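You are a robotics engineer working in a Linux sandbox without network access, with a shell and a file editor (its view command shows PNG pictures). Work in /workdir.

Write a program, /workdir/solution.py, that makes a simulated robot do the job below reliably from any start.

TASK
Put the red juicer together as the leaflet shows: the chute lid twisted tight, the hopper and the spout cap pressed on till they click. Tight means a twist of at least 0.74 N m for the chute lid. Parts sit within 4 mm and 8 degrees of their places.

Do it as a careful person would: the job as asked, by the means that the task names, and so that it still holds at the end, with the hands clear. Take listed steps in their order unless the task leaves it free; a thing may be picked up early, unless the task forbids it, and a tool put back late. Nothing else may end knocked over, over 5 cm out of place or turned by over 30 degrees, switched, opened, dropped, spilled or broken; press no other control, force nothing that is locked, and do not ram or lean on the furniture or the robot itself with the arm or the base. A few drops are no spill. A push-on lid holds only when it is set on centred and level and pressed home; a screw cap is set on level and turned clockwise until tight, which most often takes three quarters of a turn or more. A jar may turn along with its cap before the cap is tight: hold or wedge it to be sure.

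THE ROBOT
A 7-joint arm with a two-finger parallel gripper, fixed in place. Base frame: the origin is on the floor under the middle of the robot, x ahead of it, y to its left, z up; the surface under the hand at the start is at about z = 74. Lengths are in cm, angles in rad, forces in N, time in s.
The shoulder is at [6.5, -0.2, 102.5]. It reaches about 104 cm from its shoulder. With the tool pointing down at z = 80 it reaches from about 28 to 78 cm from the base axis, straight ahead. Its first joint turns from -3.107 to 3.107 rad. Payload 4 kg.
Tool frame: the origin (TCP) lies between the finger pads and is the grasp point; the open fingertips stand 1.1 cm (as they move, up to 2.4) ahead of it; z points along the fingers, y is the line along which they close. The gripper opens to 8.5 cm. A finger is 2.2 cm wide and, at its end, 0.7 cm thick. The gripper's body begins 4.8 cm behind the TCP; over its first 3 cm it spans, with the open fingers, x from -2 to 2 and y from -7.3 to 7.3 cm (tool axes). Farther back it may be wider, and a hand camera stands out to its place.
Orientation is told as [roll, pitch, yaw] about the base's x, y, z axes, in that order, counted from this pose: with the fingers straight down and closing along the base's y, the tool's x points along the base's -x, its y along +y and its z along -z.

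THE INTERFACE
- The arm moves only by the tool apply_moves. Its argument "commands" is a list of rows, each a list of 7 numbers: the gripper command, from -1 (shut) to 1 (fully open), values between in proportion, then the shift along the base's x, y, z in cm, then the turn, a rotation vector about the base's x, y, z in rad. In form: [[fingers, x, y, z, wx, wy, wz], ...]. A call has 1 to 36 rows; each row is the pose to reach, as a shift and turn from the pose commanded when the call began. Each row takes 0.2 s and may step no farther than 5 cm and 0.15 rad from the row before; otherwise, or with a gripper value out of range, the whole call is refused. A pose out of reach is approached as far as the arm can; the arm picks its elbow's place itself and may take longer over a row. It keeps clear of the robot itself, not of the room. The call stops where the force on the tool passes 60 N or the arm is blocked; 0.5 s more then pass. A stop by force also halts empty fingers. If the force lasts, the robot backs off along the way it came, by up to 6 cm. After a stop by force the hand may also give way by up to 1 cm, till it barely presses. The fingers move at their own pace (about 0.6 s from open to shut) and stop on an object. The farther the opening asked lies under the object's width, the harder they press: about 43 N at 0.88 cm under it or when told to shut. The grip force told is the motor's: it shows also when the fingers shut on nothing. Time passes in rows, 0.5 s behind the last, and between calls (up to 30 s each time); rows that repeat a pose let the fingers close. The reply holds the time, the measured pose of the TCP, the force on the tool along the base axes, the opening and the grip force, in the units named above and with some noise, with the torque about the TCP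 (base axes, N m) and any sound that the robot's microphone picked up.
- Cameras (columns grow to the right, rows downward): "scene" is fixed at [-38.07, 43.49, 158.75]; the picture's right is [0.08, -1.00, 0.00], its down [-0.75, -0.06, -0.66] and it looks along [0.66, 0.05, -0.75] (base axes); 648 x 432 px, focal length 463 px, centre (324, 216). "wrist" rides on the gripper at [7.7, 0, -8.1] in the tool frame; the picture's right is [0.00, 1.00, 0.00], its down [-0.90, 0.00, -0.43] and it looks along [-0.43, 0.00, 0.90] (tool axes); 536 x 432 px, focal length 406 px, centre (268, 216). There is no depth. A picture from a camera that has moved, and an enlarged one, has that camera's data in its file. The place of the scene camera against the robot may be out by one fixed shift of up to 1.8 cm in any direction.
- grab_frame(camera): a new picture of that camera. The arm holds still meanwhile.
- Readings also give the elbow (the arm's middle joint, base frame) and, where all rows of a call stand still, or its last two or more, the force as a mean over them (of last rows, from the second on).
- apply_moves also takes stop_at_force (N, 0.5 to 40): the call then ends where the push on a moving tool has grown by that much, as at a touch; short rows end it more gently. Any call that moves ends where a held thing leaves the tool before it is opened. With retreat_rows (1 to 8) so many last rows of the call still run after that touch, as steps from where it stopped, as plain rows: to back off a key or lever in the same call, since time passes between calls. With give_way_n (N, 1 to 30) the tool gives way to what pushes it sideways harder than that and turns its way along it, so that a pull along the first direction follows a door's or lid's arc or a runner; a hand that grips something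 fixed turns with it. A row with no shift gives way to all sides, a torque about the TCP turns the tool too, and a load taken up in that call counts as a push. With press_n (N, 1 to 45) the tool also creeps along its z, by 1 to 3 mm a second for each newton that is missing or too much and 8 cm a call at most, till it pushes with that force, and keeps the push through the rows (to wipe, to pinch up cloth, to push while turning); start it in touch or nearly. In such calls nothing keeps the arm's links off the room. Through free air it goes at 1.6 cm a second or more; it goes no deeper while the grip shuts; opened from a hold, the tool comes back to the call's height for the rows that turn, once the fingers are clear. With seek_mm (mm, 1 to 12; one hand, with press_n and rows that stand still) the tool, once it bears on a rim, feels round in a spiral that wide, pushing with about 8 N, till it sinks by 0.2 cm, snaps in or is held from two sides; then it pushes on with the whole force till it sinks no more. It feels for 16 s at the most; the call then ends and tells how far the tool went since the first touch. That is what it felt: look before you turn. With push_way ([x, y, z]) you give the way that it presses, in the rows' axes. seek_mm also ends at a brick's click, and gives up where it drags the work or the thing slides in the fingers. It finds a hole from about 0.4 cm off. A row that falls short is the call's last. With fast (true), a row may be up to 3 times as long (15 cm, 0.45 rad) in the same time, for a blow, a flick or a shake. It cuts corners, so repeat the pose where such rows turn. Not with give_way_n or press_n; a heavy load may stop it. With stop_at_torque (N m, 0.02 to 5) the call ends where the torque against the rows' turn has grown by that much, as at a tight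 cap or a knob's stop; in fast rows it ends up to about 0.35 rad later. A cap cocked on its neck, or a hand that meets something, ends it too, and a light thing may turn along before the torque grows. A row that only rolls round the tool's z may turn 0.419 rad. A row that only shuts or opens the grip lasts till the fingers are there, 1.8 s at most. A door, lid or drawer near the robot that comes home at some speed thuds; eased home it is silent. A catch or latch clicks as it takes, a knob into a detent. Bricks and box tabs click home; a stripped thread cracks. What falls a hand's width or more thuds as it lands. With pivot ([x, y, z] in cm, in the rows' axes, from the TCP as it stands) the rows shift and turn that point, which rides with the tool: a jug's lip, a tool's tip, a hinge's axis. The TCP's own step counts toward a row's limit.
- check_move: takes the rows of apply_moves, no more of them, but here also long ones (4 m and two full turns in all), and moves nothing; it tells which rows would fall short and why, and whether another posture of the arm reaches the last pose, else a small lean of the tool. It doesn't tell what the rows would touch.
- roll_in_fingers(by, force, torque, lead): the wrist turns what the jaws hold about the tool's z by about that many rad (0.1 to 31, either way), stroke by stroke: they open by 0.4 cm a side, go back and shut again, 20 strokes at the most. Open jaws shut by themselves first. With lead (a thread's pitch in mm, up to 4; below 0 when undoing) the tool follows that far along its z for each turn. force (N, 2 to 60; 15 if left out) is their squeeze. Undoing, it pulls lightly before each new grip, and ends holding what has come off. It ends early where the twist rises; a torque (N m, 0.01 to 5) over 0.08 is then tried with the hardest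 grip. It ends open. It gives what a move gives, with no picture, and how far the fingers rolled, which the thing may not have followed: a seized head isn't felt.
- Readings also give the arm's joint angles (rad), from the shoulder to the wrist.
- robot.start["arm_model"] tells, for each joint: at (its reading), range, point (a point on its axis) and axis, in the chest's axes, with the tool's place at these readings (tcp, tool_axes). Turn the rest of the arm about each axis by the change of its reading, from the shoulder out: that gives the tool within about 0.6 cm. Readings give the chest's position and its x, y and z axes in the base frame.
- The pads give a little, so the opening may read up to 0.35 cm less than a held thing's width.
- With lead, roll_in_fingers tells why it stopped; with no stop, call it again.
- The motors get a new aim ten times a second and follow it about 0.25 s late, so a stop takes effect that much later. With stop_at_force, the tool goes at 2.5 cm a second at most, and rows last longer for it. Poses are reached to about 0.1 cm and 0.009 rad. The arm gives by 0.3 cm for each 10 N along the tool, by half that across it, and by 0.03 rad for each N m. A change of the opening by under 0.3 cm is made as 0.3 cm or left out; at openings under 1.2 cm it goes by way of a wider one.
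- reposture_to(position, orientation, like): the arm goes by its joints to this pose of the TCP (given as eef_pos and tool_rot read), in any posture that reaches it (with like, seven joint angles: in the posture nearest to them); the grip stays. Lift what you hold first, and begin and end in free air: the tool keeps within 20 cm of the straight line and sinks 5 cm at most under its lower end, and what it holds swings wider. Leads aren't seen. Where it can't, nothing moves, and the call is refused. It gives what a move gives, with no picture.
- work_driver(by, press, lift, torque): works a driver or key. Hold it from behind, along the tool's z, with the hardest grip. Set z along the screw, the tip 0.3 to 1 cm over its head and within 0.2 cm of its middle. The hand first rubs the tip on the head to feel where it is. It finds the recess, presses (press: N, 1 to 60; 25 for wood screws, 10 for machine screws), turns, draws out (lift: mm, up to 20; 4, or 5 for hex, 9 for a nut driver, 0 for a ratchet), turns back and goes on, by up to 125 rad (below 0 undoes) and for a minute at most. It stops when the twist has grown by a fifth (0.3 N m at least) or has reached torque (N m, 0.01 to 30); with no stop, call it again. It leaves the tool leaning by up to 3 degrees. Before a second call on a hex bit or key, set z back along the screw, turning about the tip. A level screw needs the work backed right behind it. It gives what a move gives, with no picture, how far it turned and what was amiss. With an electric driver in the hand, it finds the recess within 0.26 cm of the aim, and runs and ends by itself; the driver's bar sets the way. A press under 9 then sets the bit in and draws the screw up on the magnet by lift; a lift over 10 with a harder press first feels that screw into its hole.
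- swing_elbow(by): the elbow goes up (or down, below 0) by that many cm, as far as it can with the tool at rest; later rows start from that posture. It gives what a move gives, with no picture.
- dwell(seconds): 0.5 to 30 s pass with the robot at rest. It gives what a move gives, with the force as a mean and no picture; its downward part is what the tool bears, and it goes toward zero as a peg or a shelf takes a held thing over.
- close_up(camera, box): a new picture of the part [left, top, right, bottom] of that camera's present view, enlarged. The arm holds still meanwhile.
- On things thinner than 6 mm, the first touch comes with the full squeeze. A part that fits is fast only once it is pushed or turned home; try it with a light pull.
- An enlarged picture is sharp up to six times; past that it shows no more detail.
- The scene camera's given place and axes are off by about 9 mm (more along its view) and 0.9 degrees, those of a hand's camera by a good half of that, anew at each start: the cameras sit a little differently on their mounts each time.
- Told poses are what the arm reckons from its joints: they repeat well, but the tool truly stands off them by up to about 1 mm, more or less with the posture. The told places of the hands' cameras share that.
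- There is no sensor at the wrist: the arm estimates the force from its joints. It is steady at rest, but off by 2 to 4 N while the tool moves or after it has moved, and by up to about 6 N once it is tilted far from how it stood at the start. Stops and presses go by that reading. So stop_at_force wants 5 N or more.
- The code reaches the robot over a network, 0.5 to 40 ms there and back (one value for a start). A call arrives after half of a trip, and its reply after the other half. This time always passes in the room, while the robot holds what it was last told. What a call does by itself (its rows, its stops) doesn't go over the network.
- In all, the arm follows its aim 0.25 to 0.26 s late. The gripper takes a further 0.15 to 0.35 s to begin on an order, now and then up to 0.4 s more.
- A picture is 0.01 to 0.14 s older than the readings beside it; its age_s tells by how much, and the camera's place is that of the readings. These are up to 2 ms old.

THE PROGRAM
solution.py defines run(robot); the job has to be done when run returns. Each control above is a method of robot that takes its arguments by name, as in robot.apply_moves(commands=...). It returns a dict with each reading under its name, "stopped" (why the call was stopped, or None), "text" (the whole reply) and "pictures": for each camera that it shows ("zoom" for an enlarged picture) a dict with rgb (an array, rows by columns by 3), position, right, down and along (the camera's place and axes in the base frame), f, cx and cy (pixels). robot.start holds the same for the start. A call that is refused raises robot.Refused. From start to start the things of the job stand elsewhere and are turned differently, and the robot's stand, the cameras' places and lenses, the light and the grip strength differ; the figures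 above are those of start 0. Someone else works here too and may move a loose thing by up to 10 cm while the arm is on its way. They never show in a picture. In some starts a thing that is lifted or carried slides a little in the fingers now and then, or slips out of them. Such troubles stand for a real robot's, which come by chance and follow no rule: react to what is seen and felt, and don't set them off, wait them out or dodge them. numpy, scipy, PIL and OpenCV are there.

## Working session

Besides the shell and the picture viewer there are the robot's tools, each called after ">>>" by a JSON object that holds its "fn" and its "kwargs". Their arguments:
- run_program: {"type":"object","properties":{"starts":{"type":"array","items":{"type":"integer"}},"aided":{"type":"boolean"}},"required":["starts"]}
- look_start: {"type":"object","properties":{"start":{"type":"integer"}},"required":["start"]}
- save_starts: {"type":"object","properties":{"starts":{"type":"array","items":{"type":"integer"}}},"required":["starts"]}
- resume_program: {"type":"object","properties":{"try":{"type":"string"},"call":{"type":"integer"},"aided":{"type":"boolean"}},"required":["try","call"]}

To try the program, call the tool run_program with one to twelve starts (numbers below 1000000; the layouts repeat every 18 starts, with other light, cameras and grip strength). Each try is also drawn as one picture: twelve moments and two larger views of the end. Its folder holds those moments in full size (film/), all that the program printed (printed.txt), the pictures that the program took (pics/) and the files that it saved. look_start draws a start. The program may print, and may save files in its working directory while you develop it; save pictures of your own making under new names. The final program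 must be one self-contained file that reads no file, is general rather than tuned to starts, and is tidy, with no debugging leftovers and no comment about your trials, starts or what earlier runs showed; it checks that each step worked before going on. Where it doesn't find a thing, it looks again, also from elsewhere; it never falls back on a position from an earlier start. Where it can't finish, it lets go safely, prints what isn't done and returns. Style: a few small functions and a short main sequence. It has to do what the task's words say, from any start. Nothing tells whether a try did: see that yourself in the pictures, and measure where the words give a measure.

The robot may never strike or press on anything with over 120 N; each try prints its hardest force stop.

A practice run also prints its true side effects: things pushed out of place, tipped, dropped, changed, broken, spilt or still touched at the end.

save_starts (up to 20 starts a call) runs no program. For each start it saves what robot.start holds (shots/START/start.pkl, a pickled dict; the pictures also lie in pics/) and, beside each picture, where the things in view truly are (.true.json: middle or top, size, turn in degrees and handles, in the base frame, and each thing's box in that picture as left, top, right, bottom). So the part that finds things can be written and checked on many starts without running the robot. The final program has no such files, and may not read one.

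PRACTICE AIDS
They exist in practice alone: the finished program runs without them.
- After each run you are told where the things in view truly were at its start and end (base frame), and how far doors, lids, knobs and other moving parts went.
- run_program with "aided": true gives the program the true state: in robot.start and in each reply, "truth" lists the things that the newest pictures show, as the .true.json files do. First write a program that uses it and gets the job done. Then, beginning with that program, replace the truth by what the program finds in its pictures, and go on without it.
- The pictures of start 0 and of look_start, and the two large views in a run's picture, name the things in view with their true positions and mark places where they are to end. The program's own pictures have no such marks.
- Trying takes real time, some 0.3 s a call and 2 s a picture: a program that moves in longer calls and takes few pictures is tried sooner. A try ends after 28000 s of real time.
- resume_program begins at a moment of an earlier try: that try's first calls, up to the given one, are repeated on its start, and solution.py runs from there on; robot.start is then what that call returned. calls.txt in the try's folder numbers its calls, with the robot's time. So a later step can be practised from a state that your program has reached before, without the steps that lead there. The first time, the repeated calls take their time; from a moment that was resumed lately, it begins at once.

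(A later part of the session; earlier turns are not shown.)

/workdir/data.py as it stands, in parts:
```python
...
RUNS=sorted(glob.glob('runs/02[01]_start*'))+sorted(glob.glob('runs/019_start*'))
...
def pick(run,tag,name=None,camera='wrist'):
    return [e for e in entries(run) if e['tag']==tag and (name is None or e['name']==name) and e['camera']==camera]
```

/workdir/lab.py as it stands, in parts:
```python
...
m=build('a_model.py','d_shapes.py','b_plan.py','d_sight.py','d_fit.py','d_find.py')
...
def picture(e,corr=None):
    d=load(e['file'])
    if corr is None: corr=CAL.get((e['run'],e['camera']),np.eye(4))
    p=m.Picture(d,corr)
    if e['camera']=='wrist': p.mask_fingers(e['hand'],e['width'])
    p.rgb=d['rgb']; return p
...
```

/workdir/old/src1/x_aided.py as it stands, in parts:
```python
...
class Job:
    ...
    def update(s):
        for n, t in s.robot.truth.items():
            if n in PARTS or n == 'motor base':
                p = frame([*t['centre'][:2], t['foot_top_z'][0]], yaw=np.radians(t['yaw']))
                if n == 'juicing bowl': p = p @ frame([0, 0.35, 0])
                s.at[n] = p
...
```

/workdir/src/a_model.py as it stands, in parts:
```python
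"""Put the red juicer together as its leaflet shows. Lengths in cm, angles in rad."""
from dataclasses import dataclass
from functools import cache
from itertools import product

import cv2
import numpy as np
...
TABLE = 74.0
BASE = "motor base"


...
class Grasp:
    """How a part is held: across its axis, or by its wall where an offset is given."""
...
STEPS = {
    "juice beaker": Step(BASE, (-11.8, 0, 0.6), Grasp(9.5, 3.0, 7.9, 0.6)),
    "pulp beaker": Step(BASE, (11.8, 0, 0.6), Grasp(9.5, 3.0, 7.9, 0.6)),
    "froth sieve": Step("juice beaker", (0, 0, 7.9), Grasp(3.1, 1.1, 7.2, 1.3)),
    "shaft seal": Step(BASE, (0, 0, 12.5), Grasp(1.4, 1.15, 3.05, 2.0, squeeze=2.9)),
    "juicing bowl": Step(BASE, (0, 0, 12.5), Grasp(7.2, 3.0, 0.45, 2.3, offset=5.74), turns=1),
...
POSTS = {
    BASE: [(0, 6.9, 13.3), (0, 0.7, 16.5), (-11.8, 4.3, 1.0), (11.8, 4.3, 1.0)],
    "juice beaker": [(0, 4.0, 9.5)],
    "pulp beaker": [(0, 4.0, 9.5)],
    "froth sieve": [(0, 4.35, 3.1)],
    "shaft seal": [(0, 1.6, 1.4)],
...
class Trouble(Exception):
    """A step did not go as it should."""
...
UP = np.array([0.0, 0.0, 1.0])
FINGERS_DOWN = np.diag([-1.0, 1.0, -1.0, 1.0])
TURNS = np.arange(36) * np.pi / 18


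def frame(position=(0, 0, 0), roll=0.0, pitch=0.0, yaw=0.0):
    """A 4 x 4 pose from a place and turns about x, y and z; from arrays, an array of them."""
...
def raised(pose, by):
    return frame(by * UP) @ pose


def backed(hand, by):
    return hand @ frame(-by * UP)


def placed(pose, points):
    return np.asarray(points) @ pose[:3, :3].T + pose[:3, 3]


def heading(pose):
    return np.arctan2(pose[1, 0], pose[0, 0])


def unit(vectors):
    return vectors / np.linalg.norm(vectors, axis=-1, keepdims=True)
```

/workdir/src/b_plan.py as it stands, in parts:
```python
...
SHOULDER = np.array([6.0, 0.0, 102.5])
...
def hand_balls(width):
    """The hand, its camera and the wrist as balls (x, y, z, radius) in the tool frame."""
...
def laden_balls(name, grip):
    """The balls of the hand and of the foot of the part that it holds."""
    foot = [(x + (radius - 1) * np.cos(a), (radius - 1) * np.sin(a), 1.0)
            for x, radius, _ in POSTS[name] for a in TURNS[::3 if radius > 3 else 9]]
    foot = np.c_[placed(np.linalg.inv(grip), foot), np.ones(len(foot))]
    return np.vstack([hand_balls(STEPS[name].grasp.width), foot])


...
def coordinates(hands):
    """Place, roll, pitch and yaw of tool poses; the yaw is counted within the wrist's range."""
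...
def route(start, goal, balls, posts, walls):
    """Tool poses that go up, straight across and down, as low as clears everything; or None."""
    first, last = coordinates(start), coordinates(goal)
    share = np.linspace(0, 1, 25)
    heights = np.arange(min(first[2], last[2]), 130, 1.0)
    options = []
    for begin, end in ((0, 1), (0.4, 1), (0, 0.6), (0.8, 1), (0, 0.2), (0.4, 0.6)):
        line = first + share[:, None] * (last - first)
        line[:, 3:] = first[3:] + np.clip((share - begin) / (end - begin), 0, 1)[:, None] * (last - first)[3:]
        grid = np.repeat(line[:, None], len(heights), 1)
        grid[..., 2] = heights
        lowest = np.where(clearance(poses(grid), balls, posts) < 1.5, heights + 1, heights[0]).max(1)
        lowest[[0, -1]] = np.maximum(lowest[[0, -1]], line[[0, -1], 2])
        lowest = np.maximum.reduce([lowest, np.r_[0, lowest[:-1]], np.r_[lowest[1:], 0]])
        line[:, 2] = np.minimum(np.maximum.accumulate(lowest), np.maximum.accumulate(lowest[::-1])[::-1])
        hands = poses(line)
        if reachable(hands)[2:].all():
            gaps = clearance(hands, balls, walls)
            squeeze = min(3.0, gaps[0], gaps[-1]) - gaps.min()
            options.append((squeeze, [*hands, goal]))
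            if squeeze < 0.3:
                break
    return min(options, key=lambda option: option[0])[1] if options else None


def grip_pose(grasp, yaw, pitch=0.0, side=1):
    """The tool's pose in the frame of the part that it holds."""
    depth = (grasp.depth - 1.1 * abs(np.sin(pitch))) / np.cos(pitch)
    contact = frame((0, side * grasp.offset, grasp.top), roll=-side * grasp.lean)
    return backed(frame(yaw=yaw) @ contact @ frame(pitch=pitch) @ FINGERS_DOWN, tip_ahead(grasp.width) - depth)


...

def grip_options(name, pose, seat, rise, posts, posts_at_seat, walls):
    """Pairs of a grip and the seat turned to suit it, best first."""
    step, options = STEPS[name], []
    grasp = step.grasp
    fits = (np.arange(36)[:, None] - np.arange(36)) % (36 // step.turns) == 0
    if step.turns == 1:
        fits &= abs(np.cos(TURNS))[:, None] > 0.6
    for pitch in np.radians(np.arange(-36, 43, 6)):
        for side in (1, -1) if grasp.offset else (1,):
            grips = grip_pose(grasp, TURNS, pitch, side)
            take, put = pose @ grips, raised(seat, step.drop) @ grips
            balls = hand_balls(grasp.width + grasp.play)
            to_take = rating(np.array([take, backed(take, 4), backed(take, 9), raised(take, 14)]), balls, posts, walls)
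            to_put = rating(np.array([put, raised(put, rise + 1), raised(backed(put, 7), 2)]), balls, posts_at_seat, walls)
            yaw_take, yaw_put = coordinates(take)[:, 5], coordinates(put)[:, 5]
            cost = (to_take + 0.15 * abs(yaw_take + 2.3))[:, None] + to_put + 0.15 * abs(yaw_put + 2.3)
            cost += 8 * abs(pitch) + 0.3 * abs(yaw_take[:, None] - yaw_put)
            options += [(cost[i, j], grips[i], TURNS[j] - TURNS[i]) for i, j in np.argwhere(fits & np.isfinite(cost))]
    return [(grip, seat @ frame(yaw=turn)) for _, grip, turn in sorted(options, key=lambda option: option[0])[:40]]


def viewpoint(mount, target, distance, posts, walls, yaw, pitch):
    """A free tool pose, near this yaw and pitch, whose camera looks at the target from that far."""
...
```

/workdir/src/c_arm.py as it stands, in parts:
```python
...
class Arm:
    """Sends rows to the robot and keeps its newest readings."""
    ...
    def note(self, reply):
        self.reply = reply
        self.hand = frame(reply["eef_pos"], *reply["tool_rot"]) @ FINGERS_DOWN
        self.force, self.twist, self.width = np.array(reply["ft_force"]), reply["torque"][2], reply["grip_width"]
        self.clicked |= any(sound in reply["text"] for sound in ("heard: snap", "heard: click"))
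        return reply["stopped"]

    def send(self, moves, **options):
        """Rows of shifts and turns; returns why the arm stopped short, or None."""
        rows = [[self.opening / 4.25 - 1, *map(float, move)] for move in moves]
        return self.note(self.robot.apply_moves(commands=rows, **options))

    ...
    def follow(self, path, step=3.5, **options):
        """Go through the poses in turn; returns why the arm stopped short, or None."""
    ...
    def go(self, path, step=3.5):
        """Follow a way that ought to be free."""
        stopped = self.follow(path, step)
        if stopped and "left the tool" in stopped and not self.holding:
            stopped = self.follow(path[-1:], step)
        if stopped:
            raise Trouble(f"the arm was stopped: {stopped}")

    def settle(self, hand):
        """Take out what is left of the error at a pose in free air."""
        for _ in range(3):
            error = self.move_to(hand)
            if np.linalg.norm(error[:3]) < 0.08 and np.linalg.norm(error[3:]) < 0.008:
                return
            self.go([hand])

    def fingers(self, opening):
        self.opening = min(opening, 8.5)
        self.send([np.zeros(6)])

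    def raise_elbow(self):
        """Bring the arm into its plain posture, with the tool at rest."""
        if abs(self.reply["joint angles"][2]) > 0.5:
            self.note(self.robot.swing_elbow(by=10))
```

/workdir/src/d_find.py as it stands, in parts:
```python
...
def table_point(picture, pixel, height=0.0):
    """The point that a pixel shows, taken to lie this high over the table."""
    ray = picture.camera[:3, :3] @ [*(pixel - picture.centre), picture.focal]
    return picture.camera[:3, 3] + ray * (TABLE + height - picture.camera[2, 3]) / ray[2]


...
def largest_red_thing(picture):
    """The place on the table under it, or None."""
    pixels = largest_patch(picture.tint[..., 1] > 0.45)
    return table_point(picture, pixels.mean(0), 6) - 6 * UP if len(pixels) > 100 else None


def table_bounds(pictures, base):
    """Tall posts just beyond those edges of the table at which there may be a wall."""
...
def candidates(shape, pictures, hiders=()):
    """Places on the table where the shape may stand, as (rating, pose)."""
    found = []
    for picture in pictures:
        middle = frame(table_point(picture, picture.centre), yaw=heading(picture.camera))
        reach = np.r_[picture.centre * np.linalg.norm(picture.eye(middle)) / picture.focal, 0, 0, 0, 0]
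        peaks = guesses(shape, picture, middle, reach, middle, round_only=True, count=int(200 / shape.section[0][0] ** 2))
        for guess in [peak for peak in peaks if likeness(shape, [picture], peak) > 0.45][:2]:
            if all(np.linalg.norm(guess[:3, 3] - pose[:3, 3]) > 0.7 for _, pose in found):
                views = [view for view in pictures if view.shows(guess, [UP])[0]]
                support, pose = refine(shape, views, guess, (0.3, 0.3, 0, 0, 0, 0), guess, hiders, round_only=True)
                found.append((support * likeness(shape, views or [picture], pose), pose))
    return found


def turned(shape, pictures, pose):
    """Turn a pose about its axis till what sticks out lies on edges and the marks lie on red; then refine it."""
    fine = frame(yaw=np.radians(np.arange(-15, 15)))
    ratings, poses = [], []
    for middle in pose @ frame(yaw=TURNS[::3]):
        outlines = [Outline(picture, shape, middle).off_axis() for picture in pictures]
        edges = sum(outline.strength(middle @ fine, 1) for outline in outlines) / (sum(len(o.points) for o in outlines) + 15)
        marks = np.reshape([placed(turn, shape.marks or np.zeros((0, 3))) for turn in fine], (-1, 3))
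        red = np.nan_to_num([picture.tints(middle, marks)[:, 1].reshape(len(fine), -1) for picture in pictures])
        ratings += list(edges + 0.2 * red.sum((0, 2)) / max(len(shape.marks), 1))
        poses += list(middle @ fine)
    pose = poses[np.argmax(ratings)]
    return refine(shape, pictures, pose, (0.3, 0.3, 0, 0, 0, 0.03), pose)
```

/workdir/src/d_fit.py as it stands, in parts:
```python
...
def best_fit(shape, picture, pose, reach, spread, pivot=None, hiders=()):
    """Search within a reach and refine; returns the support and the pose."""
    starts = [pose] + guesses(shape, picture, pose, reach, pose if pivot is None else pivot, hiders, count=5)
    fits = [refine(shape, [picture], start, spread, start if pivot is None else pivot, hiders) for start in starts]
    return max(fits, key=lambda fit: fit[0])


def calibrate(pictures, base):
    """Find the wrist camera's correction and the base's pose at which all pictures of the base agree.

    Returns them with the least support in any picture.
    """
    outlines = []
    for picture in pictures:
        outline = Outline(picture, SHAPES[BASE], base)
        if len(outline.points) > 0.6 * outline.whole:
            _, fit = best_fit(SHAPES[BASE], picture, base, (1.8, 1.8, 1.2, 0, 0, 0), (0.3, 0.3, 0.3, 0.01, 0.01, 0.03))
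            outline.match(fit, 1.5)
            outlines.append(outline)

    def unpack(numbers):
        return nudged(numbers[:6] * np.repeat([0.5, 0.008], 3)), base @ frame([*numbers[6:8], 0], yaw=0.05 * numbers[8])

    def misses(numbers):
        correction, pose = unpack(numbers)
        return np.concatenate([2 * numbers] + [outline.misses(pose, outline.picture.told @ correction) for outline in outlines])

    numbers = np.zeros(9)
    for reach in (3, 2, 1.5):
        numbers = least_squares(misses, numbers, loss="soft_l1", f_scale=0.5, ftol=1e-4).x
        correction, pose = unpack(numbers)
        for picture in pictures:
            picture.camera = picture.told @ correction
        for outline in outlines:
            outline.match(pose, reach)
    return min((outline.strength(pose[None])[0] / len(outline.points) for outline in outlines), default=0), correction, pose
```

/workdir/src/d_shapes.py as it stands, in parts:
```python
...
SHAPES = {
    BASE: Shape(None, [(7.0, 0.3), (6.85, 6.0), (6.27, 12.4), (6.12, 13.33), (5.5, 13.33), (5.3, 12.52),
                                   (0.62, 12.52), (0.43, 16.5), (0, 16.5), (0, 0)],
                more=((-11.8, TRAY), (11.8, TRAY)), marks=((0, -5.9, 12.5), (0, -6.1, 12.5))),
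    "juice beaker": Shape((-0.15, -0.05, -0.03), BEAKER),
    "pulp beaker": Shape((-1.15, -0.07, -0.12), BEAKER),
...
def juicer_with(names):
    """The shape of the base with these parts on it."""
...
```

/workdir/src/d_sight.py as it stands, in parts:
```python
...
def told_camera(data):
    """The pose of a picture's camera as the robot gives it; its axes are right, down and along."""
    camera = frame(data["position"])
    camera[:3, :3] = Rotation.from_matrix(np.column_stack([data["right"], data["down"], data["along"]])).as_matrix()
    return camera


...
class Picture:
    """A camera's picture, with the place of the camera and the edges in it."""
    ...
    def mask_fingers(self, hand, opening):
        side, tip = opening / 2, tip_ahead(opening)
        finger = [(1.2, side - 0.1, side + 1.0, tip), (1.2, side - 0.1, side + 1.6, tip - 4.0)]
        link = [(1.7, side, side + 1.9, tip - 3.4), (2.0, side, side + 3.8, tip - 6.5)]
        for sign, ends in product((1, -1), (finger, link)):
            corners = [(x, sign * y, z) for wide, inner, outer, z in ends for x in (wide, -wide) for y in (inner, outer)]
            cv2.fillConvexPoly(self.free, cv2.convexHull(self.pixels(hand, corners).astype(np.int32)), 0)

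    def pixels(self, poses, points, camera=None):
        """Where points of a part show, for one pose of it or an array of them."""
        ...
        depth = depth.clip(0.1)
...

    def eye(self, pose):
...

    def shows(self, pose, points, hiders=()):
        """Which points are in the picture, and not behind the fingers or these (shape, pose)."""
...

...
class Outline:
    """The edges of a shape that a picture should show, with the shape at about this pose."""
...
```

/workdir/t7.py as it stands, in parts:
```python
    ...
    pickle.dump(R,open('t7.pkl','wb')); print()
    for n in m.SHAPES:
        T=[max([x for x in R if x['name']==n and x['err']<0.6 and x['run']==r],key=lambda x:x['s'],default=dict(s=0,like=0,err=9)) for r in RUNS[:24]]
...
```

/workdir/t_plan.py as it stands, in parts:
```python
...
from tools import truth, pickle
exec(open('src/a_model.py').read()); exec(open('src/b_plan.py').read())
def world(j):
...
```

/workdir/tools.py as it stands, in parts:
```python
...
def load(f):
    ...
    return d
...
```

View /workdir/pics/v.png

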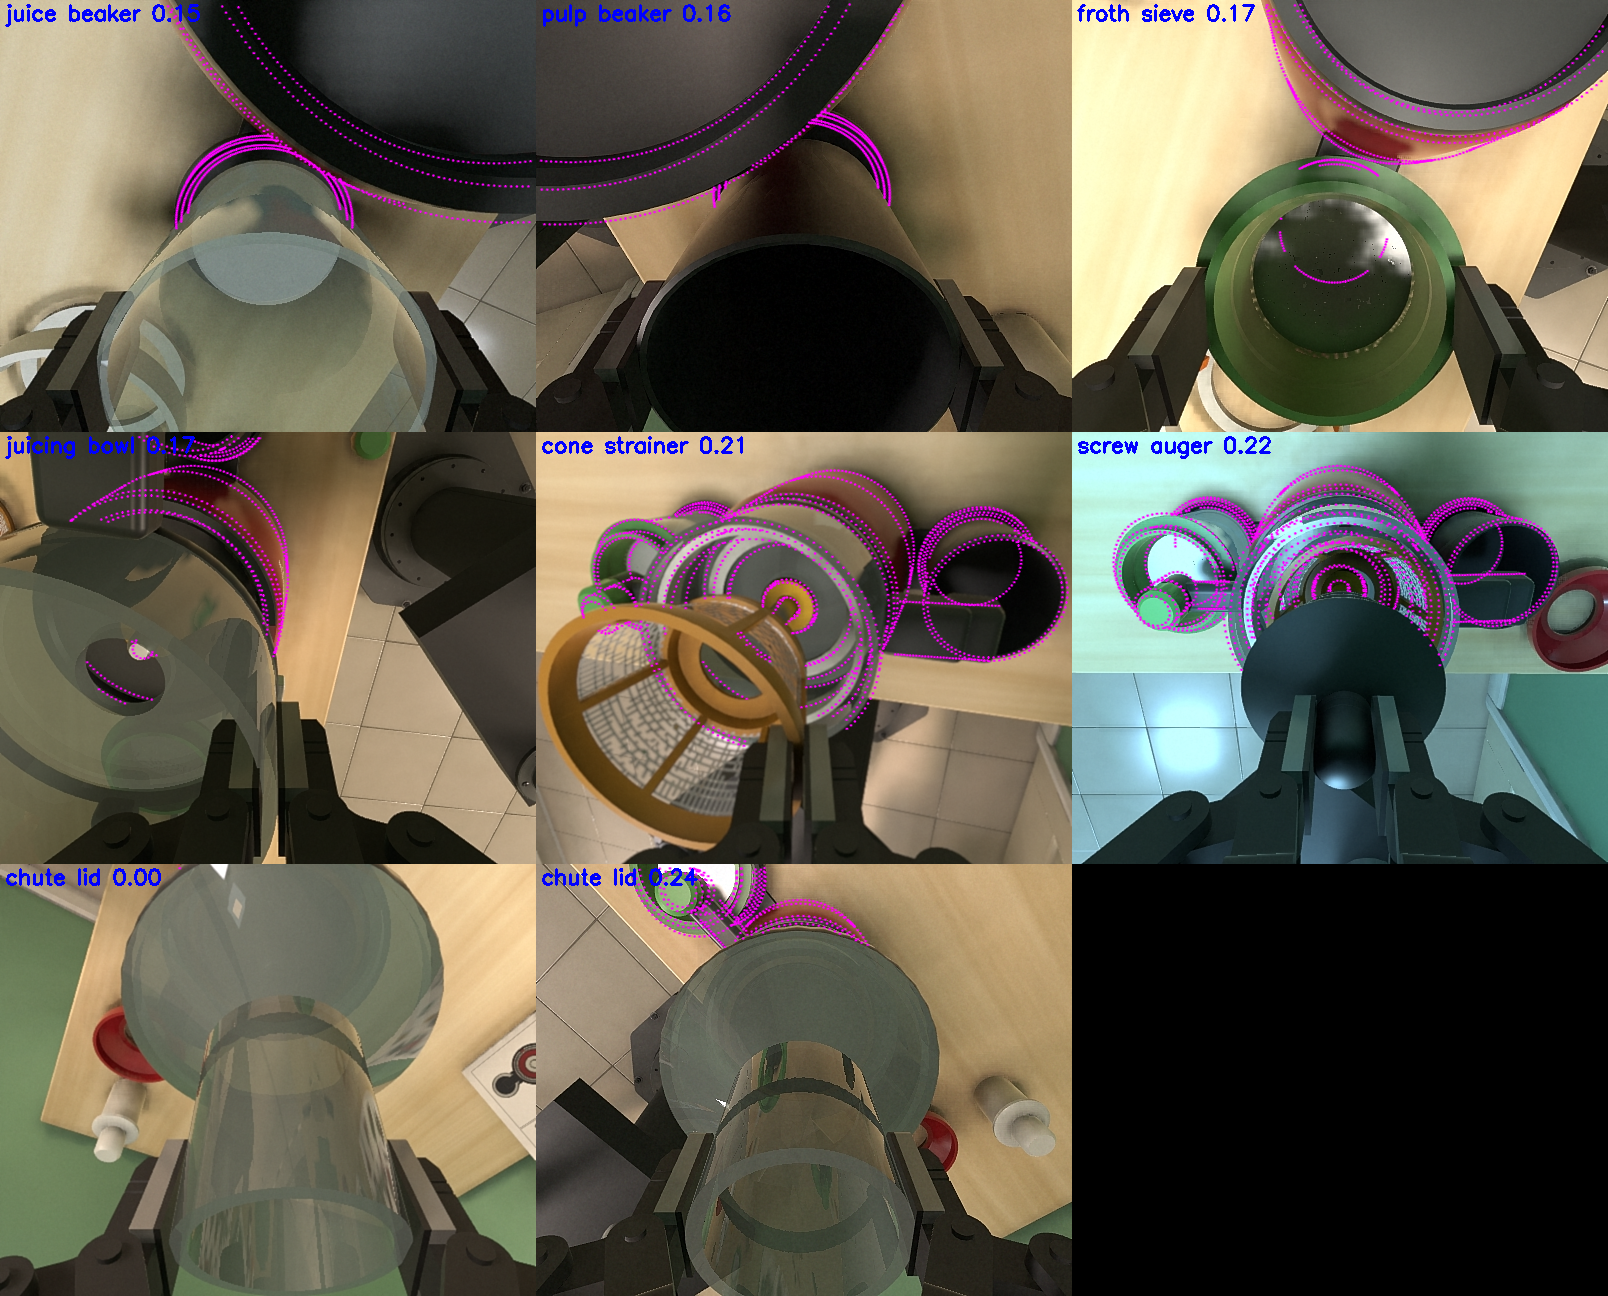

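```bash
cd /workdir && cat >> src/d_find.py <<'E'


def find_juicer(fitted, pictures):
    """The pose of the base with these parts on it, or None."""
    shape = juicer_with(fitted)
    places = sorted(candidates(shape, pictures), key=first, reverse=True)[:2]
    support, pose = max((turned(shape, pictures, pose) for _, pose in places), key=first, default=(0, None))
    return pose if support > 0.27 else None


def find_parts(names, pictures, juicer):
    """Ratings and poses of loose parts round the juicer (shape, pose): the surest first, and no two in one place."""
    finds = [(rating, name, pose) for name in names for rating, pose in candidates(SHAPES[name], pictures, [juicer])]
    found, taken = {}, [(juicer[1], POSTS[BASE][0][1])]
    for rating, name, pose in sorted(finds, key=first, reverse=True):
        radius = POSTS[name][0][1]
        if rating > 0.24 and name not in found and all(apart(pose, other) > radius + size - 1.5 for other, size in taken):
            found[name] = rating, pose if STEPS[name].turns == 36 else turned(SHAPES[name], pictures, pose)[1]
            taken.append((pose, radius))
    return found
E
python - <<'E'
s=open('src/d_find.py').read()
s=s.replace('''            if all(np.linalg.norm(guess[:3, 3] - pose[:3, 3]) > 0.7 for _, pose in found):''','''            if all(apart(guess, pose) > 0.7 for _, pose in found):''')
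s=s.replace('''    fine = frame(yaw=np.radians(np.arange(-15, 15)))
''','''    pictures, fine = [view for view in pictures if view.shows(pose, [UP])[0]], frame(yaw=np.radians(np.arange(-15, 15)))
    if not pictures:
        return 0.0, pose
''')
open('src/d_find.py','w').write(s)
s=open('src/a_model.py').read()
s=s.replace('''def unit(vectors):''','''def apart(pose, other):
    """How far two poses are apart, seen from above."""
    return np.linalg.norm((pose - other)[:2, 3])


def unit(vectors):''')
s=s.replace("from itertools import product\n","from itertools import product\nfrom operator import itemgetter\n")
s=s.replace("TURNS = np.arange(36) * np.pi / 18\n","TURNS = np.arange(36) * np.pi / 18\nfirst = itemgetter(0)\n")
open('src/a_model.py','w').write(s)
s=open('src/d_fit.py').read()
s=s.replace("key=lambda fit: fit[0]","key=first")
open('src/d_fit.py','w').write(s)
s=open('src/b_plan.py').read()
s=s.replace("first, last = coordinates(start), coordinates(goal)","begin, last = coordinates(start), coordinates(goal)")
s=s.replace("min(first[2], last[2])","min(begin[2], last[2])").replace("for begin, end in ((0, 1)","for early, late in ((0, 1)")
s=s.replace("line = first + share[:, None] * (last - first)","line = begin + share[:, None] * (last - begin)")
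s=s.replace("line[:, 3:] = first[3:] + np.clip((share - begin) / (end - begin), 0, 1)[:, None] * (last - first)[3:]","line[:, 3:] = begin[3:] + np.clip((share - early) / (late - early), 0, 1)[:, None] * (last - begin)[3:]")
s=s.replace("key=lambda option: option[0]","key=first")
s=s.replace('''            yaw_take, yaw_put =''','''            if step.turns == 1:
                to_take += 2 * (abs(placed(np.linalg.inv(grips), (9, 0, 3))[:, 1]) > 99)
            yaw_take, yaw_put =''') if 0 else s
open('src/b_plan.py','w').write(s)
E
cat > src/e_eye.py <<'E'


class Eye:
    """The wrist camera, and what it tells of things whose place is nearly known."""

    def __init__(self, arm):
        self.arm, self.correction = arm, np.eye(4)
        self.mount = np.linalg.inv(arm.hand) @ told_camera(arm.robot.start["pictures"]["wrist"])

    def look(self):
        self.picture = Picture(self.arm.robot.grab_frame(camera="wrist")["pictures"]["wrist"], self.correction)
        self.picture.mask_fingers(self.arm.hand, self.arm.width)
        return self.picture

    def locate(self, name, pose, reach, hiders=()):
        """Where a part stands, within that reach of a pose."""
        turn = 0.06 * (name == BOWL)
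        support, fit = best_fit(SHAPES[name], self.look(), pose, (reach, reach, 0, 0, 0, turn),
                                (0.3, 0.3, 0.05, 0, 0, turn), hiders=hiders)
        if support < 0.3:
            raise Trouble(f"the {name} is not where it should be")
        return raised(fit, pose[2, 3] - fit[2, 3])

    def grip(self, name, grip):
        """How a part now sits in the fingers."""
        hand, turn = self.arm.hand, 0.09 * (name == BOWL)
        pose, spread = hand @ np.linalg.inv(grip), (0.2, 0.1, 0.3, 0.01, 0.03, 0.7 * turn)
        support, fit = best_fit(SHAPES[name], self.look(), pose, (0.3, 0.2, 0.5, 0, 0.03, turn), spread, hand)
        if support < 0.45:
            slid = best_fit(SHAPES[name], self.picture, pose, (0.6, 0.15, 2.3, 0, 0.09, 0), spread, hand)
            support, fit = max((support, fit), slid, key=first)
        if support < 0.3:
            raise Trouble(f"the {name} does not sit right in the fingers")
        return np.linalg.inv(fit) @ hand if turn or np.linalg.norm((fit - pose)[:3, 3]) > 0.25 else grip

    def has_moved(self, shape, pose, hiders=()):
        """Whether the last picture has a shape's place well in view, and does not show it there."""
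        support, _ = best_fit(shape, self.picture, pose, (0.2, 0.2, 0, 0, 0, 0), (0.2, 0.2, 0.03, 0, 0, 0.01), hiders=hiders)
        return support < 0.125 and len(Outline(self.picture, shape, pose, hiders).points) > 100
E
python - <<'E'
s=open('src/a_model.py').read()
s=s.replace('BASE = "motor base"\n','BASE, BOWL = "motor base", "juicing bowl"\n')
open('src/a_model.py','w').write(s)
E
cat > v.py <<'E'
from lab import *
R=pickle.load(open('t5.pkl','rb'))
for r in RUNS[:24]:
    for e in pick(r,'above','juicing bowl'):
        g=np.linalg.inv(e['guess'])@e['hand']; x=[x for x in R if x['file']==e['file']][0]
        print(r[5:],'yaw %.0f'%np.degrees(m.heading(g)),m.placed(np.linalg.inv(g),[(9,0,3),(-9,0,3)]).round(0).tolist(),'dy %.1f'%x['dy'])
E
python v.py
```

```text
020_start0 yaw 10 [[9.0, -4.0, 4.0], [-9.0, -7.0, 4.0]] dy 1.0
020_start1 yaw 10 [[8.0, -4.0, 6.0], [-10.0, -7.0, 2.0]] dy 0.7
020_start10 yaw 130 [[-6.0, 1.0, 4.0], [6.0, -13.0, 4.0]] dy -1.3
020_start13 yaw 130 [[-6.0, 13.0, 4.0], [6.0, -1.0, 4.0]] dy -0.5
020_start15 yaw 10 [[9.0, -4.0, 4.0], [-9.0, -7.0, 4.0]] dy 1.3
020_start24 yaw 30 [[8.0, -1.0, 4.0], [-8.0, -10.0, 4.0]] dy -0.1
020_start3 yaw 40 [[5.0, 0.0, 6.0], [-8.0, -12.0, 2.0]] dy -0.1
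020_start4 yaw 40 [[7.0, 0.0, 4.0], [-7.0, -12.0, 4.0]] dy 0.3
020_start5 yaw 30 [[8.0, -1.0, 4.0], [-8.0, -10.0, 4.0]] dy 0.1
020_start7 yaw 10 [[9.0, -4.0, 4.0], [-9.0, -7.0, 4.0]] dy 1.2
020_start8 yaw 130 [[-6.0, 13.0, 4.0], [6.0, -1.0, 4.0]] dy 0.1
020_start9 yaw 50 [[6.0, 13.0, 4.0], [-6.0, -1.0, 4.0]] dy -0.2
021_start11 yaw 16 [[7.0, -3.0, 7.0], [-9.0, -8.0, 0.0]] dy 0.8
021_start12 yaw 129 [[-6.0, 13.0, 4.0], [6.0, -1.0, 4.0]] dy 0.0
021_start14 yaw 131 [[-6.0, 12.0, 4.0], [6.0, -1.0, 4.0]] dy 0.2
021_start16 yaw 46 [[5.0, 1.0, 6.0], [-7.0, -12.0, 1.0]] dy -0.3
021_start17 yaw 9 [[9.0, -4.0, 4.0], [-9.0, -7.0, 4.0]] dy 0.1
021_start18 yaw 19 [[8.0, -3.0, 4.0], [-9.0, -9.0, 4.0]] dy 1.1
021_start21 yaw 45 [[5.0, 1.0, 6.0], [-7.0, -12.0, 2.0]] dy -0.3
021_start23 yaw 29 [[8.0, -1.0, 4.0], [-8.0, -10.0, 4.0]] dy -0.6
021_start25 yaw 11 [[9.0, -4.0, 4.0], [-9.0, -7.0, 4.0]] dy 1.3
021_start28 yaw 130 [[-6.0, 1.0, 4.0], [6.0, -13.0, 4.0]] dy -0.5
021_start31 yaw 130 [[-6.0, 13.0, 4.0], [6.0, -1.0, 4.0]] dy -0.2
021_start35 yaw 9 [[9.0, -4.0, 4.0], [-9.0, -7.0, 4.0]] dy 0.8
```

```bash
cd /workdir && python - <<'E'
s=open('src/b_plan.py').read()
s=s.replace('''def grip_options(''','''def spout_in_view(grips):
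    """At which grips of the bowl the wrist camera sees one of its spouts, and so how it is turned."""
    spouts = np.linalg.inv(grips) @ np.transpose([(9, 0, 3, 1), (-9, 0, 3, 1)])
    return ((spouts[:, 0] > 0) & (abs(spouts[:, 1]) < 7.5)).any(1)


def grip_options(''')
s=s.replace('''    if step.turns == 1:
        fits &=''','''    if name == BOWL:
        fits &=''')
s=s.replace('''            yaw_take, yaw_put =''','''            to_take += 3 * (name == BOWL) * ~spout_in_view(grips)
            yaw_take, yaw_put =''')
open('src/b_plan.py','w').write(s)
E
cat > src/f_job.py <<'E'


# ---------------------------------------------------------------- the job

ROUND_THE_BASE = ((31, 0), (31, 22), (0, 20), (-31, 20), (-31, 0), (0, 0))
IN_BETWEEN = ((-18, -8), (-40, 8), (-16, 12), (16, 32), (33, 10), (16, -6))


def outward(point):
    """The yaw at which the hand's camera faces away from the robot, over this point."""
    return np.arctan2(*(point - SHOULDER)[1::-1]) - np.pi


class Job:
    """Knows where everything stands and does the steps of the leaflet."""

    def __init__(self, robot):
        self.arm = Arm(robot)
        self.eye = Eye(self.arm)
        self.at, self.fitted, self.walls = {}, [], np.zeros((0, 4))
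        self.grip = None

    def posts(self, but=None):
        return np.reshape([(*placed(pose, (x, 0, 0))[:2], radius, pose[2, 3] + height) for name, pose in self.at.items()
                           if name != but for x, radius, height in POSTS[name]], (-1, 4))

    def juicer(self):
        return juicer_with(self.fitted), self.at[BASE]

    def seat(self, name):
        return self.at[STEPS[name].parent] @ frame(STEPS[name].place)

    def travel(self, goal, name=None):
        """Go to a pose over everything that stands about, empty or with a part in the hand."""
        balls = laden_balls(name, self.grip) if name else hand_balls(self.arm.opening)
        path = route(self.arm.hand, goal, balls, self.posts(name), self.walls)
        if path is None:
            raise Trouble("there is no free way")
        self.arm.go(path)
        self.arm.raise_elbow()
        self.arm.settle(goal)

    # Looking about.

    def aim_camera(self, target, distance, turn=0.0, pitch=0.445):
        self.arm.opening = 8.5
        self.travel(viewpoint(self.eye.mount, target, distance, self.posts(), self.walls, outward(target) + turn, pitch))

    def view(self, *where):
        self.aim_camera(*where)
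        return self.eye.look()

    def views_round(self, spots):
        pictures = []
        for x, y in spots:
            with suppress(Trouble):
                pictures.append(self.view(placed(self.at[BASE], (x, y, 0)), 46))
        return pictures

    def find_base(self):
        """Look down at the largest red thing in the scene camera's picture; failing that, all along the table."""
        spots = [np.array([55 * np.cos(bearing), 55 * np.sin(bearing), TABLE]) for bearing in (0.8, 0.3, 1.3, -0.2)]
        spots = largest_red_thing(Picture(self.arm.robot.grab_frame(camera="scene")["pictures"]["scene"], np.eye(4))) + spots
        self.arm.unfold(outward(spots[0]) + np.pi)
        for spot in spots:
            base = find_juicer([], [self.view(spot, 46)])
            if base is not None:
                return base
        raise Trouble("the motor base is nowhere to be seen")

    def get_bearings(self):
        """Find the base, learn from views of it how the camera truly sits on the wrist, and find the parts."""
        for _ in range(3):
            self.at[BASE] = base = self.find_base()
            pictures = [self.view(raised(base, 13)[:3, 3], *how) for how in ((30,), (24, 2, 0), (21, 0, 0.1), (24, -2, 0))]
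            overview = self.views_round(ROUND_THE_BASE)
            support, correction = calibrate(pictures + overview, base)
            if support > 0.35:
                self.eye.correction = correction
                self.walls = table_bounds(overview, base)
                return self.take_stock(overview)
        raise Trouble("the views of the motor base do not agree")

    def take_stock(self, pictures):
        """Note where the juicer and the loose parts stand, with more views if one is in doubt."""
        loose = [name for name in STEPS if name not in self.fitted]
        for more in ((), IN_BETWEEN):
            pictures = pictures + self.views_round(more)
            base = find_juicer(self.fitted, pictures)
            if base is not None:
                self.at = {name: base @ np.linalg.inv(self.at[BASE]) @ self.at[name] for name in [BASE] + self.fitted}
                found = find_parts(loose, pictures, self.juicer())
                self.at.update({name: pose for name, (_, pose) in found.items()})
                if len(found) == len(loose) and min(map(first, found.values())) > 0.33:
                    return
        if base is None:
            raise Trouble("the motor base is nowhere to be seen")

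    def verify(self, name):
        """See, from where the hand is, that a part sits in its seat; and note just how."""
        seat = self.seat(name)
        pose = self.eye.locate(name, seat, 0.5, [(juicer_with(list(STEPS)[:list(STEPS).index(name)]), self.at[BASE])])
        if apart(pose, seat) > 0.7 or self.eye.has_moved(*self.juicer(), [(SHAPES[name], pose)]):
            raise Trouble(f"the {name} does not sit in its place")
        self.at[name] = pose

    # Taking and setting down.

    def plan(self, name):
        """Choose the grip, the turn of the part in its seat, and the height from which it goes straight down."""
        seat, posts, grasp = self.seat(name), self.posts(name), STEPS[name].grasp
        around = np.hypot(*(posts[:, :2] - seat[:2, 3]).T) < 0.6
        rise = posts[around, 3].max() + 1.6 - seat[2, 3]
        for grip, turned in grip_options(name, self.at[name], seat, rise, posts, posts[~around], self.walls):
            take = self.at[name] @ grip
            if (route(self.arm.hand, backed(take, 9), hand_balls(grasp.width + grasp.play), self.posts(), self.walls)
                    and route(raised(take, 2), raised(turned @ grip, rise), laden_balls(name, grip), posts, self.walls)):
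                return grip, turned, rise
        raise Trouble(f"there is no way to take the {name}")

    def grasp(self, name, grip):
        """Look at the part from behind the grip and again from close by, go in and take hold."""
        arm, grasp = self.arm, STEPS[name].grasp
        arm.opening = min(grasp.width + grasp.play, 8.5)
        self.travel(backed(self.at[name] @ grip, 9))
        self.at[name] = self.eye.locate(name, self.at[name], 1.2)
        near = backed(self.at[name] @ grip, grasp.depth + 0.8)
        arm.go([near], step=2.5)
        arm.settle(near)
        if apart(self.eye.locate(name, self.at[name], 0.3), self.at[name]) > 0.4:
            raise Trouble(f"the {name} has moved")
        if arm.follow([self.at[name] @ grip], step=0.5, stop_at_force=8):
            raise Trouble(f"the fingers met something at the {name}")
        arm.fingers(grasp.squeeze)
        if abs(arm.width - grasp.width) > 0.3:
            raise Trouble(f"the fingers missed the {name}")
        self.grip, arm.holding = grip, True

    def lower(self, name, goal):
        """Set the part into its seat; where it lands on an edge, feel round for the way in."""
        arm, drop = self.arm, STEPS[name].drop
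        for shift in [(0, 0, 0)] + [(r * np.cos(a), r * np.sin(a), 0) for r in (0.17, 0.34) for a in TURNS[::6]]:
            aim = frame(shift) @ goal
            above = raised(aim, arm.hand[2, 3] - goal[2, 3] + 0.4 * any(shift))
            if any(shift):
                arm.go([above])
            arm.settle(above)
            if not arm.follow([raised(aim, drop or 0.6)], step=0.4, stop_at_force=6) and not drop:
                arm.follow([raised(aim, -0.8)], step=0.12, stop_at_force=5)
            if arm.hand[2, 3] - goal[2, 3] < drop + 0.4:
                return
        raise Trouble(f"the {name} does not go into its seat")

    def release(self, name):
        arm, grasp = self.arm, STEPS[name].grasp
        arm.holding = False
        arm.fingers(grasp.width + min(grasp.play, 1.2))
        clear = raised(arm.hand, grasp.depth + 0.5)
        arm.go([clear, backed(clear, 7)], step=1.5)

    def set_in(self, name):
        """Take one part from the table and put it into its place."""
        grip, seat, rise = self.plan(name)
        self.grasp(name, grip)
        self.arm.go([raised(self.arm.hand, 2)], step=1.0)
        self.grip = self.eye.grip(name, self.grip)
        self.travel(raised(seat @ self.grip, rise), name)
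        self.grip = self.eye.grip(name, self.grip)
        if self.eye.has_moved(*self.juicer(), [(SHAPES[name], self.arm.hand @ np.linalg.inv(self.grip))]):
            raise Trouble("the motor base has moved")
        if name == "spout cap":
            self.press_cap(seat @ self.grip)
        else:
            self.lower(name, seat @ self.grip)
        self.at[name] = seat
        self.release(name)
        self.verify(name)

    # Making fast.

    def press_cap(self, goal):
        """Press the cap home, leaning toward the bowl's middle so that the light bowl does not tip."""
        arm, inward = self.arm, self.at[BOWL][:3, 0]
        arm.go([raised(goal, 1.6)])
        arm.settle(raised(goal, 1.6))
        arm.go([raised(goal, 0.3)], step=0.2)
        arm.clicked, rest, start = False, arm.force, arm.hand[:3, 3]
        for push in np.r_[np.zeros(4), np.arange(1, 19, 0.8)]:
            load, moved = arm.force - rest, arm.hand[:3, 3] - start
            lacking = min(5 + 0.6 * push, 12) + load @ inward
            lean = np.clip(0.05 * lacking, -0.05, 0.15)
            sink = np.clip(0.05 * (push - load[2]), 0, 0.12) * (lacking < 3)
            arm.send([np.r_[lean * inward - sink * UP, 0, 0, 0]] * 2)
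            if arm.clicked:
                return
            if moved[2] < -0.8 or moved @ inward > 0.9:
                break
        raise Trouble("the spout cap did not click")

    def twist_lid(self):
        """Take the chute from straight above and turn it clockwise till the lid is at its stop."""
        arm, name = self.arm, "chute lid"
        for _ in range(3):
            lid = self.at[name]
            self.grasp(name, grip_pose(STEPS[name].grasp, outward(lid[:3, 3]) + 1.2 - heading(lid)))
            arm.holding = False
            turn, firm, peak = 0.0, 0.0, 0.0
            while turn < 2.7 and firm < 1.0 and peak < 1.05:
                step = 0.05 if peak > 0.4 else 0.14
                arm.send([[0, 0, -0.15 * step * (peak < 0.6), 0, 0, -step]])
                turn, firm, peak = turn + step, firm + step * (peak > 0.55), max(peak, arm.twist)
            arm.send([[0, 0, 0, 0, 0, share * (0.07 + 0.03 * arm.twist)] for share in (0.5, 1)])
            self.release(name)
            if peak > 0.8:
                return self.verify(name)
        raise Trouble("the chute lid did not get tight")

    def press_hopper(self):
        """Press the hopper home with both fingertips on the ledge round its hole."""
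        arm, place = self.arm, self.at["feed hopper"][:3, 3]
        ledge = frame(place) @ grip_pose(Grasp(1.8, 0, 4.7, 0), outward(place))
        arm.opening, arm.clicked = 4.7, False
        self.travel(raised(ledge, 6))
        arm.follow([raised(ledge, -1)], step=0.3, stop_at_force=6)
        for force in (15, 27, 35):
            if not arm.clicked:
                arm.send([np.zeros(6)] * 8, press_n=force, push_way=[0, 0, -1])
        arm.go([raised(ledge, 10)], step=1.5)
        if not arm.clicked:
            raise Trouble("the feed hopper did not click")
        self.verify("feed hopper")

    # A step, with another try after a mishap.

    def let_go(self, name):
        """Put a part that is still held back where it stood, and take the hand clear."""
        arm = self.arm
        if arm.holding and arm.width > STEPS[name].grasp.width - 0.3:
            home = self.at[name] @ self.grip
            self.travel(raised(home, 2.5), name)
            arm.follow([raised(home, -0.5)], step=0.3, stop_at_force=6)
        self.release(name)

    def find_again(self, name):
        """Look round anew; returns whether the part is in its seat."""
        self.take_stock(self.views_round(ROUND_THE_BASE))
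        for part in [STEPS[name].parent] * (name == "spout cap") + [name] * (name not in self.at):
            self.aim_camera(self.seat(part)[:3, 3] + POSTS[part][0][2] * UP, 22, 0, 0.2)
            self.verify(part)
        return apart(self.at[name], self.seat(name)) < 0.7

    def fit(self, name):
        for attempt in range(5):
            try:
                if not ((attempt or name not in self.at) and self.find_again(name)):
                    self.set_in(name)
                if name == "chute lid":
                    self.twist_lid()
                if name == "feed hopper":
                    self.press_hopper()
                return self.fitted.append(name)
            except Trouble as trouble:
                print(f"Trying again: {trouble}.")
                self.let_go(name)
        raise Trouble(f"the {name} could not be fitted")


def run(robot):
    job = Job(robot)
    try:
        job.get_bearings()
        for name in STEPS:
            job.fit(name)
        print("The juicer is put together.")
    except Trouble as trouble:
        print(f"Stopped: {trouble}. Not done: {', '.join(name for name in STEPS if name not in job.fitted)}.")
E
python - <<'E'
s=open('src/c_arm.py').read()
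s=s.rstrip('\n')+'''

    def unfold(self, bearing):
        """Bring the hand high over the table at that bearing, with the arm in its plain posture."""
        over = SHOULDER + [42 * np.cos(bearing), 42 * np.sin(bearing), 10]
        swing = bearing - np.arctan2(*(self.hand[:3, 3] - SHOULDER)[1::-1])
        self.go([frame(over, yaw=swing + heading(self.hand @ FINGERS_DOWN)) @ FINGERS_DOWN])
        self.note(self.robot.reposture_to(position=over.tolist(), orientation=[0, 0.3, bearing - np.pi],
                                          like=[bearing, 0.2, 0, 1.4, 0, 1.1, 0]))
'''
open('src/c_arm.py','w').write(s)
s=open('src/a_model.py').read()
s=s.replace("from dataclasses import","from contextlib import suppress\nfrom dataclasses import")
open('src/a_model.py','w').write(s)
s=open('src/d_find.py').read()
s=s.replace('''    """The place on the table under it, or None."""''','''    """The place on the table under it, as a list that is empty if there is none."""''').replace("return table_point(picture, pixels.mean(0), 6) - 6 * UP if len(pixels) > 100 else None","return [table_point(picture, pixels.mean(0), 6) - 6 * UP] if len(pixels) > 100 else []")
open('src/d_find.py','w').write(s)
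s=open('src/d_fit.py').read()
s=s.replace('''    """Find the wrist camera's correction and the base's pose at which all pictures of the base agree.

    Returns them with the least support in any picture.
    """''','''    """Correct the camera's place on the wrist so that all pictures of the base agree.

    Returns the least support in any picture, and the correction.
    """''').replace("default=0), correction, pose","default=0), correction")
open('src/d_fit.py','w').write(s)
E
cat > src/dbg.py <<'E'


# ================= development only =================
import builtins, pickle, time, traceback
LOG = open('log.txt', 'w', buffering=1)
def dbg(*a): builtins.print(*a, file=LOG)
def say(*a): dbg(*a); builtins.print(*a)
print = say
SHOTS, STATE = [], dict(tag='start', name=None, known={})


class Logged:
    def __init__(self, robot):
        self._r = robot; self.start = robot.start; self.Refused = robot.Refused; self.n = 0
    def __getattr__(self, name):
        f = getattr(self._r, name)
        def call(**kw):
            r = f(**kw); self.n += 1
            k = {a: (len(b) if a == 'commands' else b) for a, b in kw.items()}
            if name == 'grab_frame':
                job = STATE['job']; seen = {t['name']: t for t in r.get('truth') or []}
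                for n, t in seen.items():
                    o = STATE['known'].get(n)
                    if o and n != STATE['name'] and n not in job.fitted and np.hypot(*np.subtract(t['centre'], o['centre'])[:2]) > 0.45:
                        say('   MOVED', n, o['centre'], '->', t['centre'], t['yaw'], t['tilt'], 'at', STATE['name'], self.n)
                    STATE['known'][n] = t
                callers = [fr.name for fr in traceback.extract_stack()[:-1]][-5:]
                SHOTS.append(dict(call=self.n, tag=callers, name=STATE['name'], hand=job.arm.hand, width=job.arm.width, truth=seen, camera=kw['camera'],
                                  at=dict(job.at), grip=job.grip, fitted=list(job.fitted), correction=job.eye.correction))
                pickle.dump(SHOTS, open('log.pkl', 'wb'))
                dbg(' #%d' % self.n, 'picture', len(SHOTS) + 1, *callers[-4:])
            elif 'eef_pos' in r:
                extra = [l for l in r['text'].split('\n') if l.split(':')[0] not in ('t','eef_pos','tool_rot','ft_force','torque','grip_width','grasp_force','joint angles','elbow','chest position','chest axes',"joints allow a turn about the tool's z of")]
                dbg(' #%d'%self.n, name[:5], *k.values(), r['eef_pos'], r['tool_rot'], 'F', r['ft_force'], 'T', r['torque'], 'w', r['grip_width'], r['grasp_force'], 'q', ' '.join('%.1f'%v for v in r['joint angles']), extra or '')
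            return r
        return call


def miss(name, pose):
    t = STATE['known'].get(name)
    if not t: return ''
    c = placed(pose, (0, -0.25 * (name == BOWL), t['size'][2] / 2))
    return 'miss %s yaw %.0f tilt %s' % (np.round(c - t['centre'], 2), (np.degrees(heading(pose)) - t['yaw'] + 180) % 360 - 180 if name in (BASE, BOWL, 'wiper cage') else 0, t['tilt'])


def wrap(owner, name, after):
    f = owner[name] if isinstance(owner, dict) else getattr(owner, name)
    def g(*a, **k):
        r = f(*a, **k); after(r, *a, **k); return r
    owner.__setitem__(name, g) if isinstance(owner, dict) else setattr(owner, name, g)

def _fit(r, shape, *a, **k):
    n = next((n for n, s in SHAPES.items() if s is shape), BASE)
    dbg('   fit', n, '%.2f' % r[0], miss(n, r[1]))
wrap(globals(), 'best_fit', _fit)
wrap(globals(), 'calibrate', lambda r, *a: dbg('   calibrated %.2f' % r[0], r[1][:3, 3].round(2)))
wrap(globals(), 'find_juicer', lambda r, *a: dbg('   juicer', None if r is None else miss(BASE, r)))
wrap(globals(), 'find_parts', lambda r, names, *a: [dbg('   part', n, *(('%.2f' % r[n][0], miss(n, r[n][1])) if n in r else ['MISSING'])) for n in names])
wrap(Job, 'lower', lambda r, s, n, g: (say if np.linalg.norm((s.arm.hand - g)[:2, 3]) > 0.14 else dbg)('   lowered', n, (s.arm.hand - g)[:3, 3].round(2)))
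_init, _step, _run = Job.__init__, Job.fit, run
def _i(self, robot): _init(self, robot); STATE['job'] = self
def _s(self, name): STATE['name'] = name; dbg('=====', name, 't', self.arm.reply['t'], 'cpu %.0f' % time.process_time()); _step(self, name)
Job.__init__, Job.fit = _i, _s
def run(robot):
    _run(Logged(robot))
    dbg('END t', STATE['job'].arm.reply['t'], 'cpu %.0f' % time.process_time())
E
cat > build.sh <<'E'
cd /workdir/src && cat a_model.py d_shapes.py b_plan.py c_arm.py d_sight.py d_fit.py d_find.py e_eye.py f_job.py "$@" > ../solution.py
E
sh build.sh dbg.py && python -c "
import ast,sys; ast.parse(open('/workdir/solution.py').read())"; python -m pyflakes solution.py 2>&1 | head; wc solution.py; export OMP_NUM_THREADS=1 OPENBLAS_NUM_THREADS=1; sed -i 's/RUNS\[:24\]/RUNS[:24:2]+RUNS[8:9]/g; s/for n in m.SHAPES:/for n in m.STEPS:/' t7.py; timeout 560 python t7.py
```

```text
python3.13: No module named pyflakes
 1131  7067 57498 solution.py
runs/020_start10 23 runs/020_start0 30 runs/020_start15 28 runs/020_start3 28 runs/020_start5 26 runs/020_start8 29 runs/021_start11 22 runs/021_start14 23 runs/021_start17 27 runs/021_start21 28 runs/021_start25 30 runs/021_start31 25 runs/020_start5 26 
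juice beaker   err 0.20 true min 0.42 med 0.47 like min 0.97 | false med 0.26 max 0.33 (pulp beaker) free max 0.14 | wrong 0
pulp beaker    err 0.20 true min 0.50 med 0.58 like min 0.87 | false med 0.16 max 0.21 (feed hopper) free max 0.21 | wrong 0
froth sieve    err 0.22 true min 0.39 med 0.51 like min 0.67 | false med 0.21 max 0.23 (spout cap) free max 0.23 | wrong 0Traceback (most recent call last):
  File "/workdir/t7.py", line 19, in <module>
    F=[max([x for x in R if x['name']==n and x['err']>1.5 and x['run']==r],key=lambda x:x['s']) for r in RUNS[:24:2]+RUNS[8:9]]
       ~~~^^^^^^^^^^^^^^^^^^^^^^^^^^^^^^^^^^^^^^^^^^^^^^^^^^^^^^^^^^^^^^^^^^^^^^^^^^^^^^^^^^^^^
ValueError: max() iterable argument is empty
```

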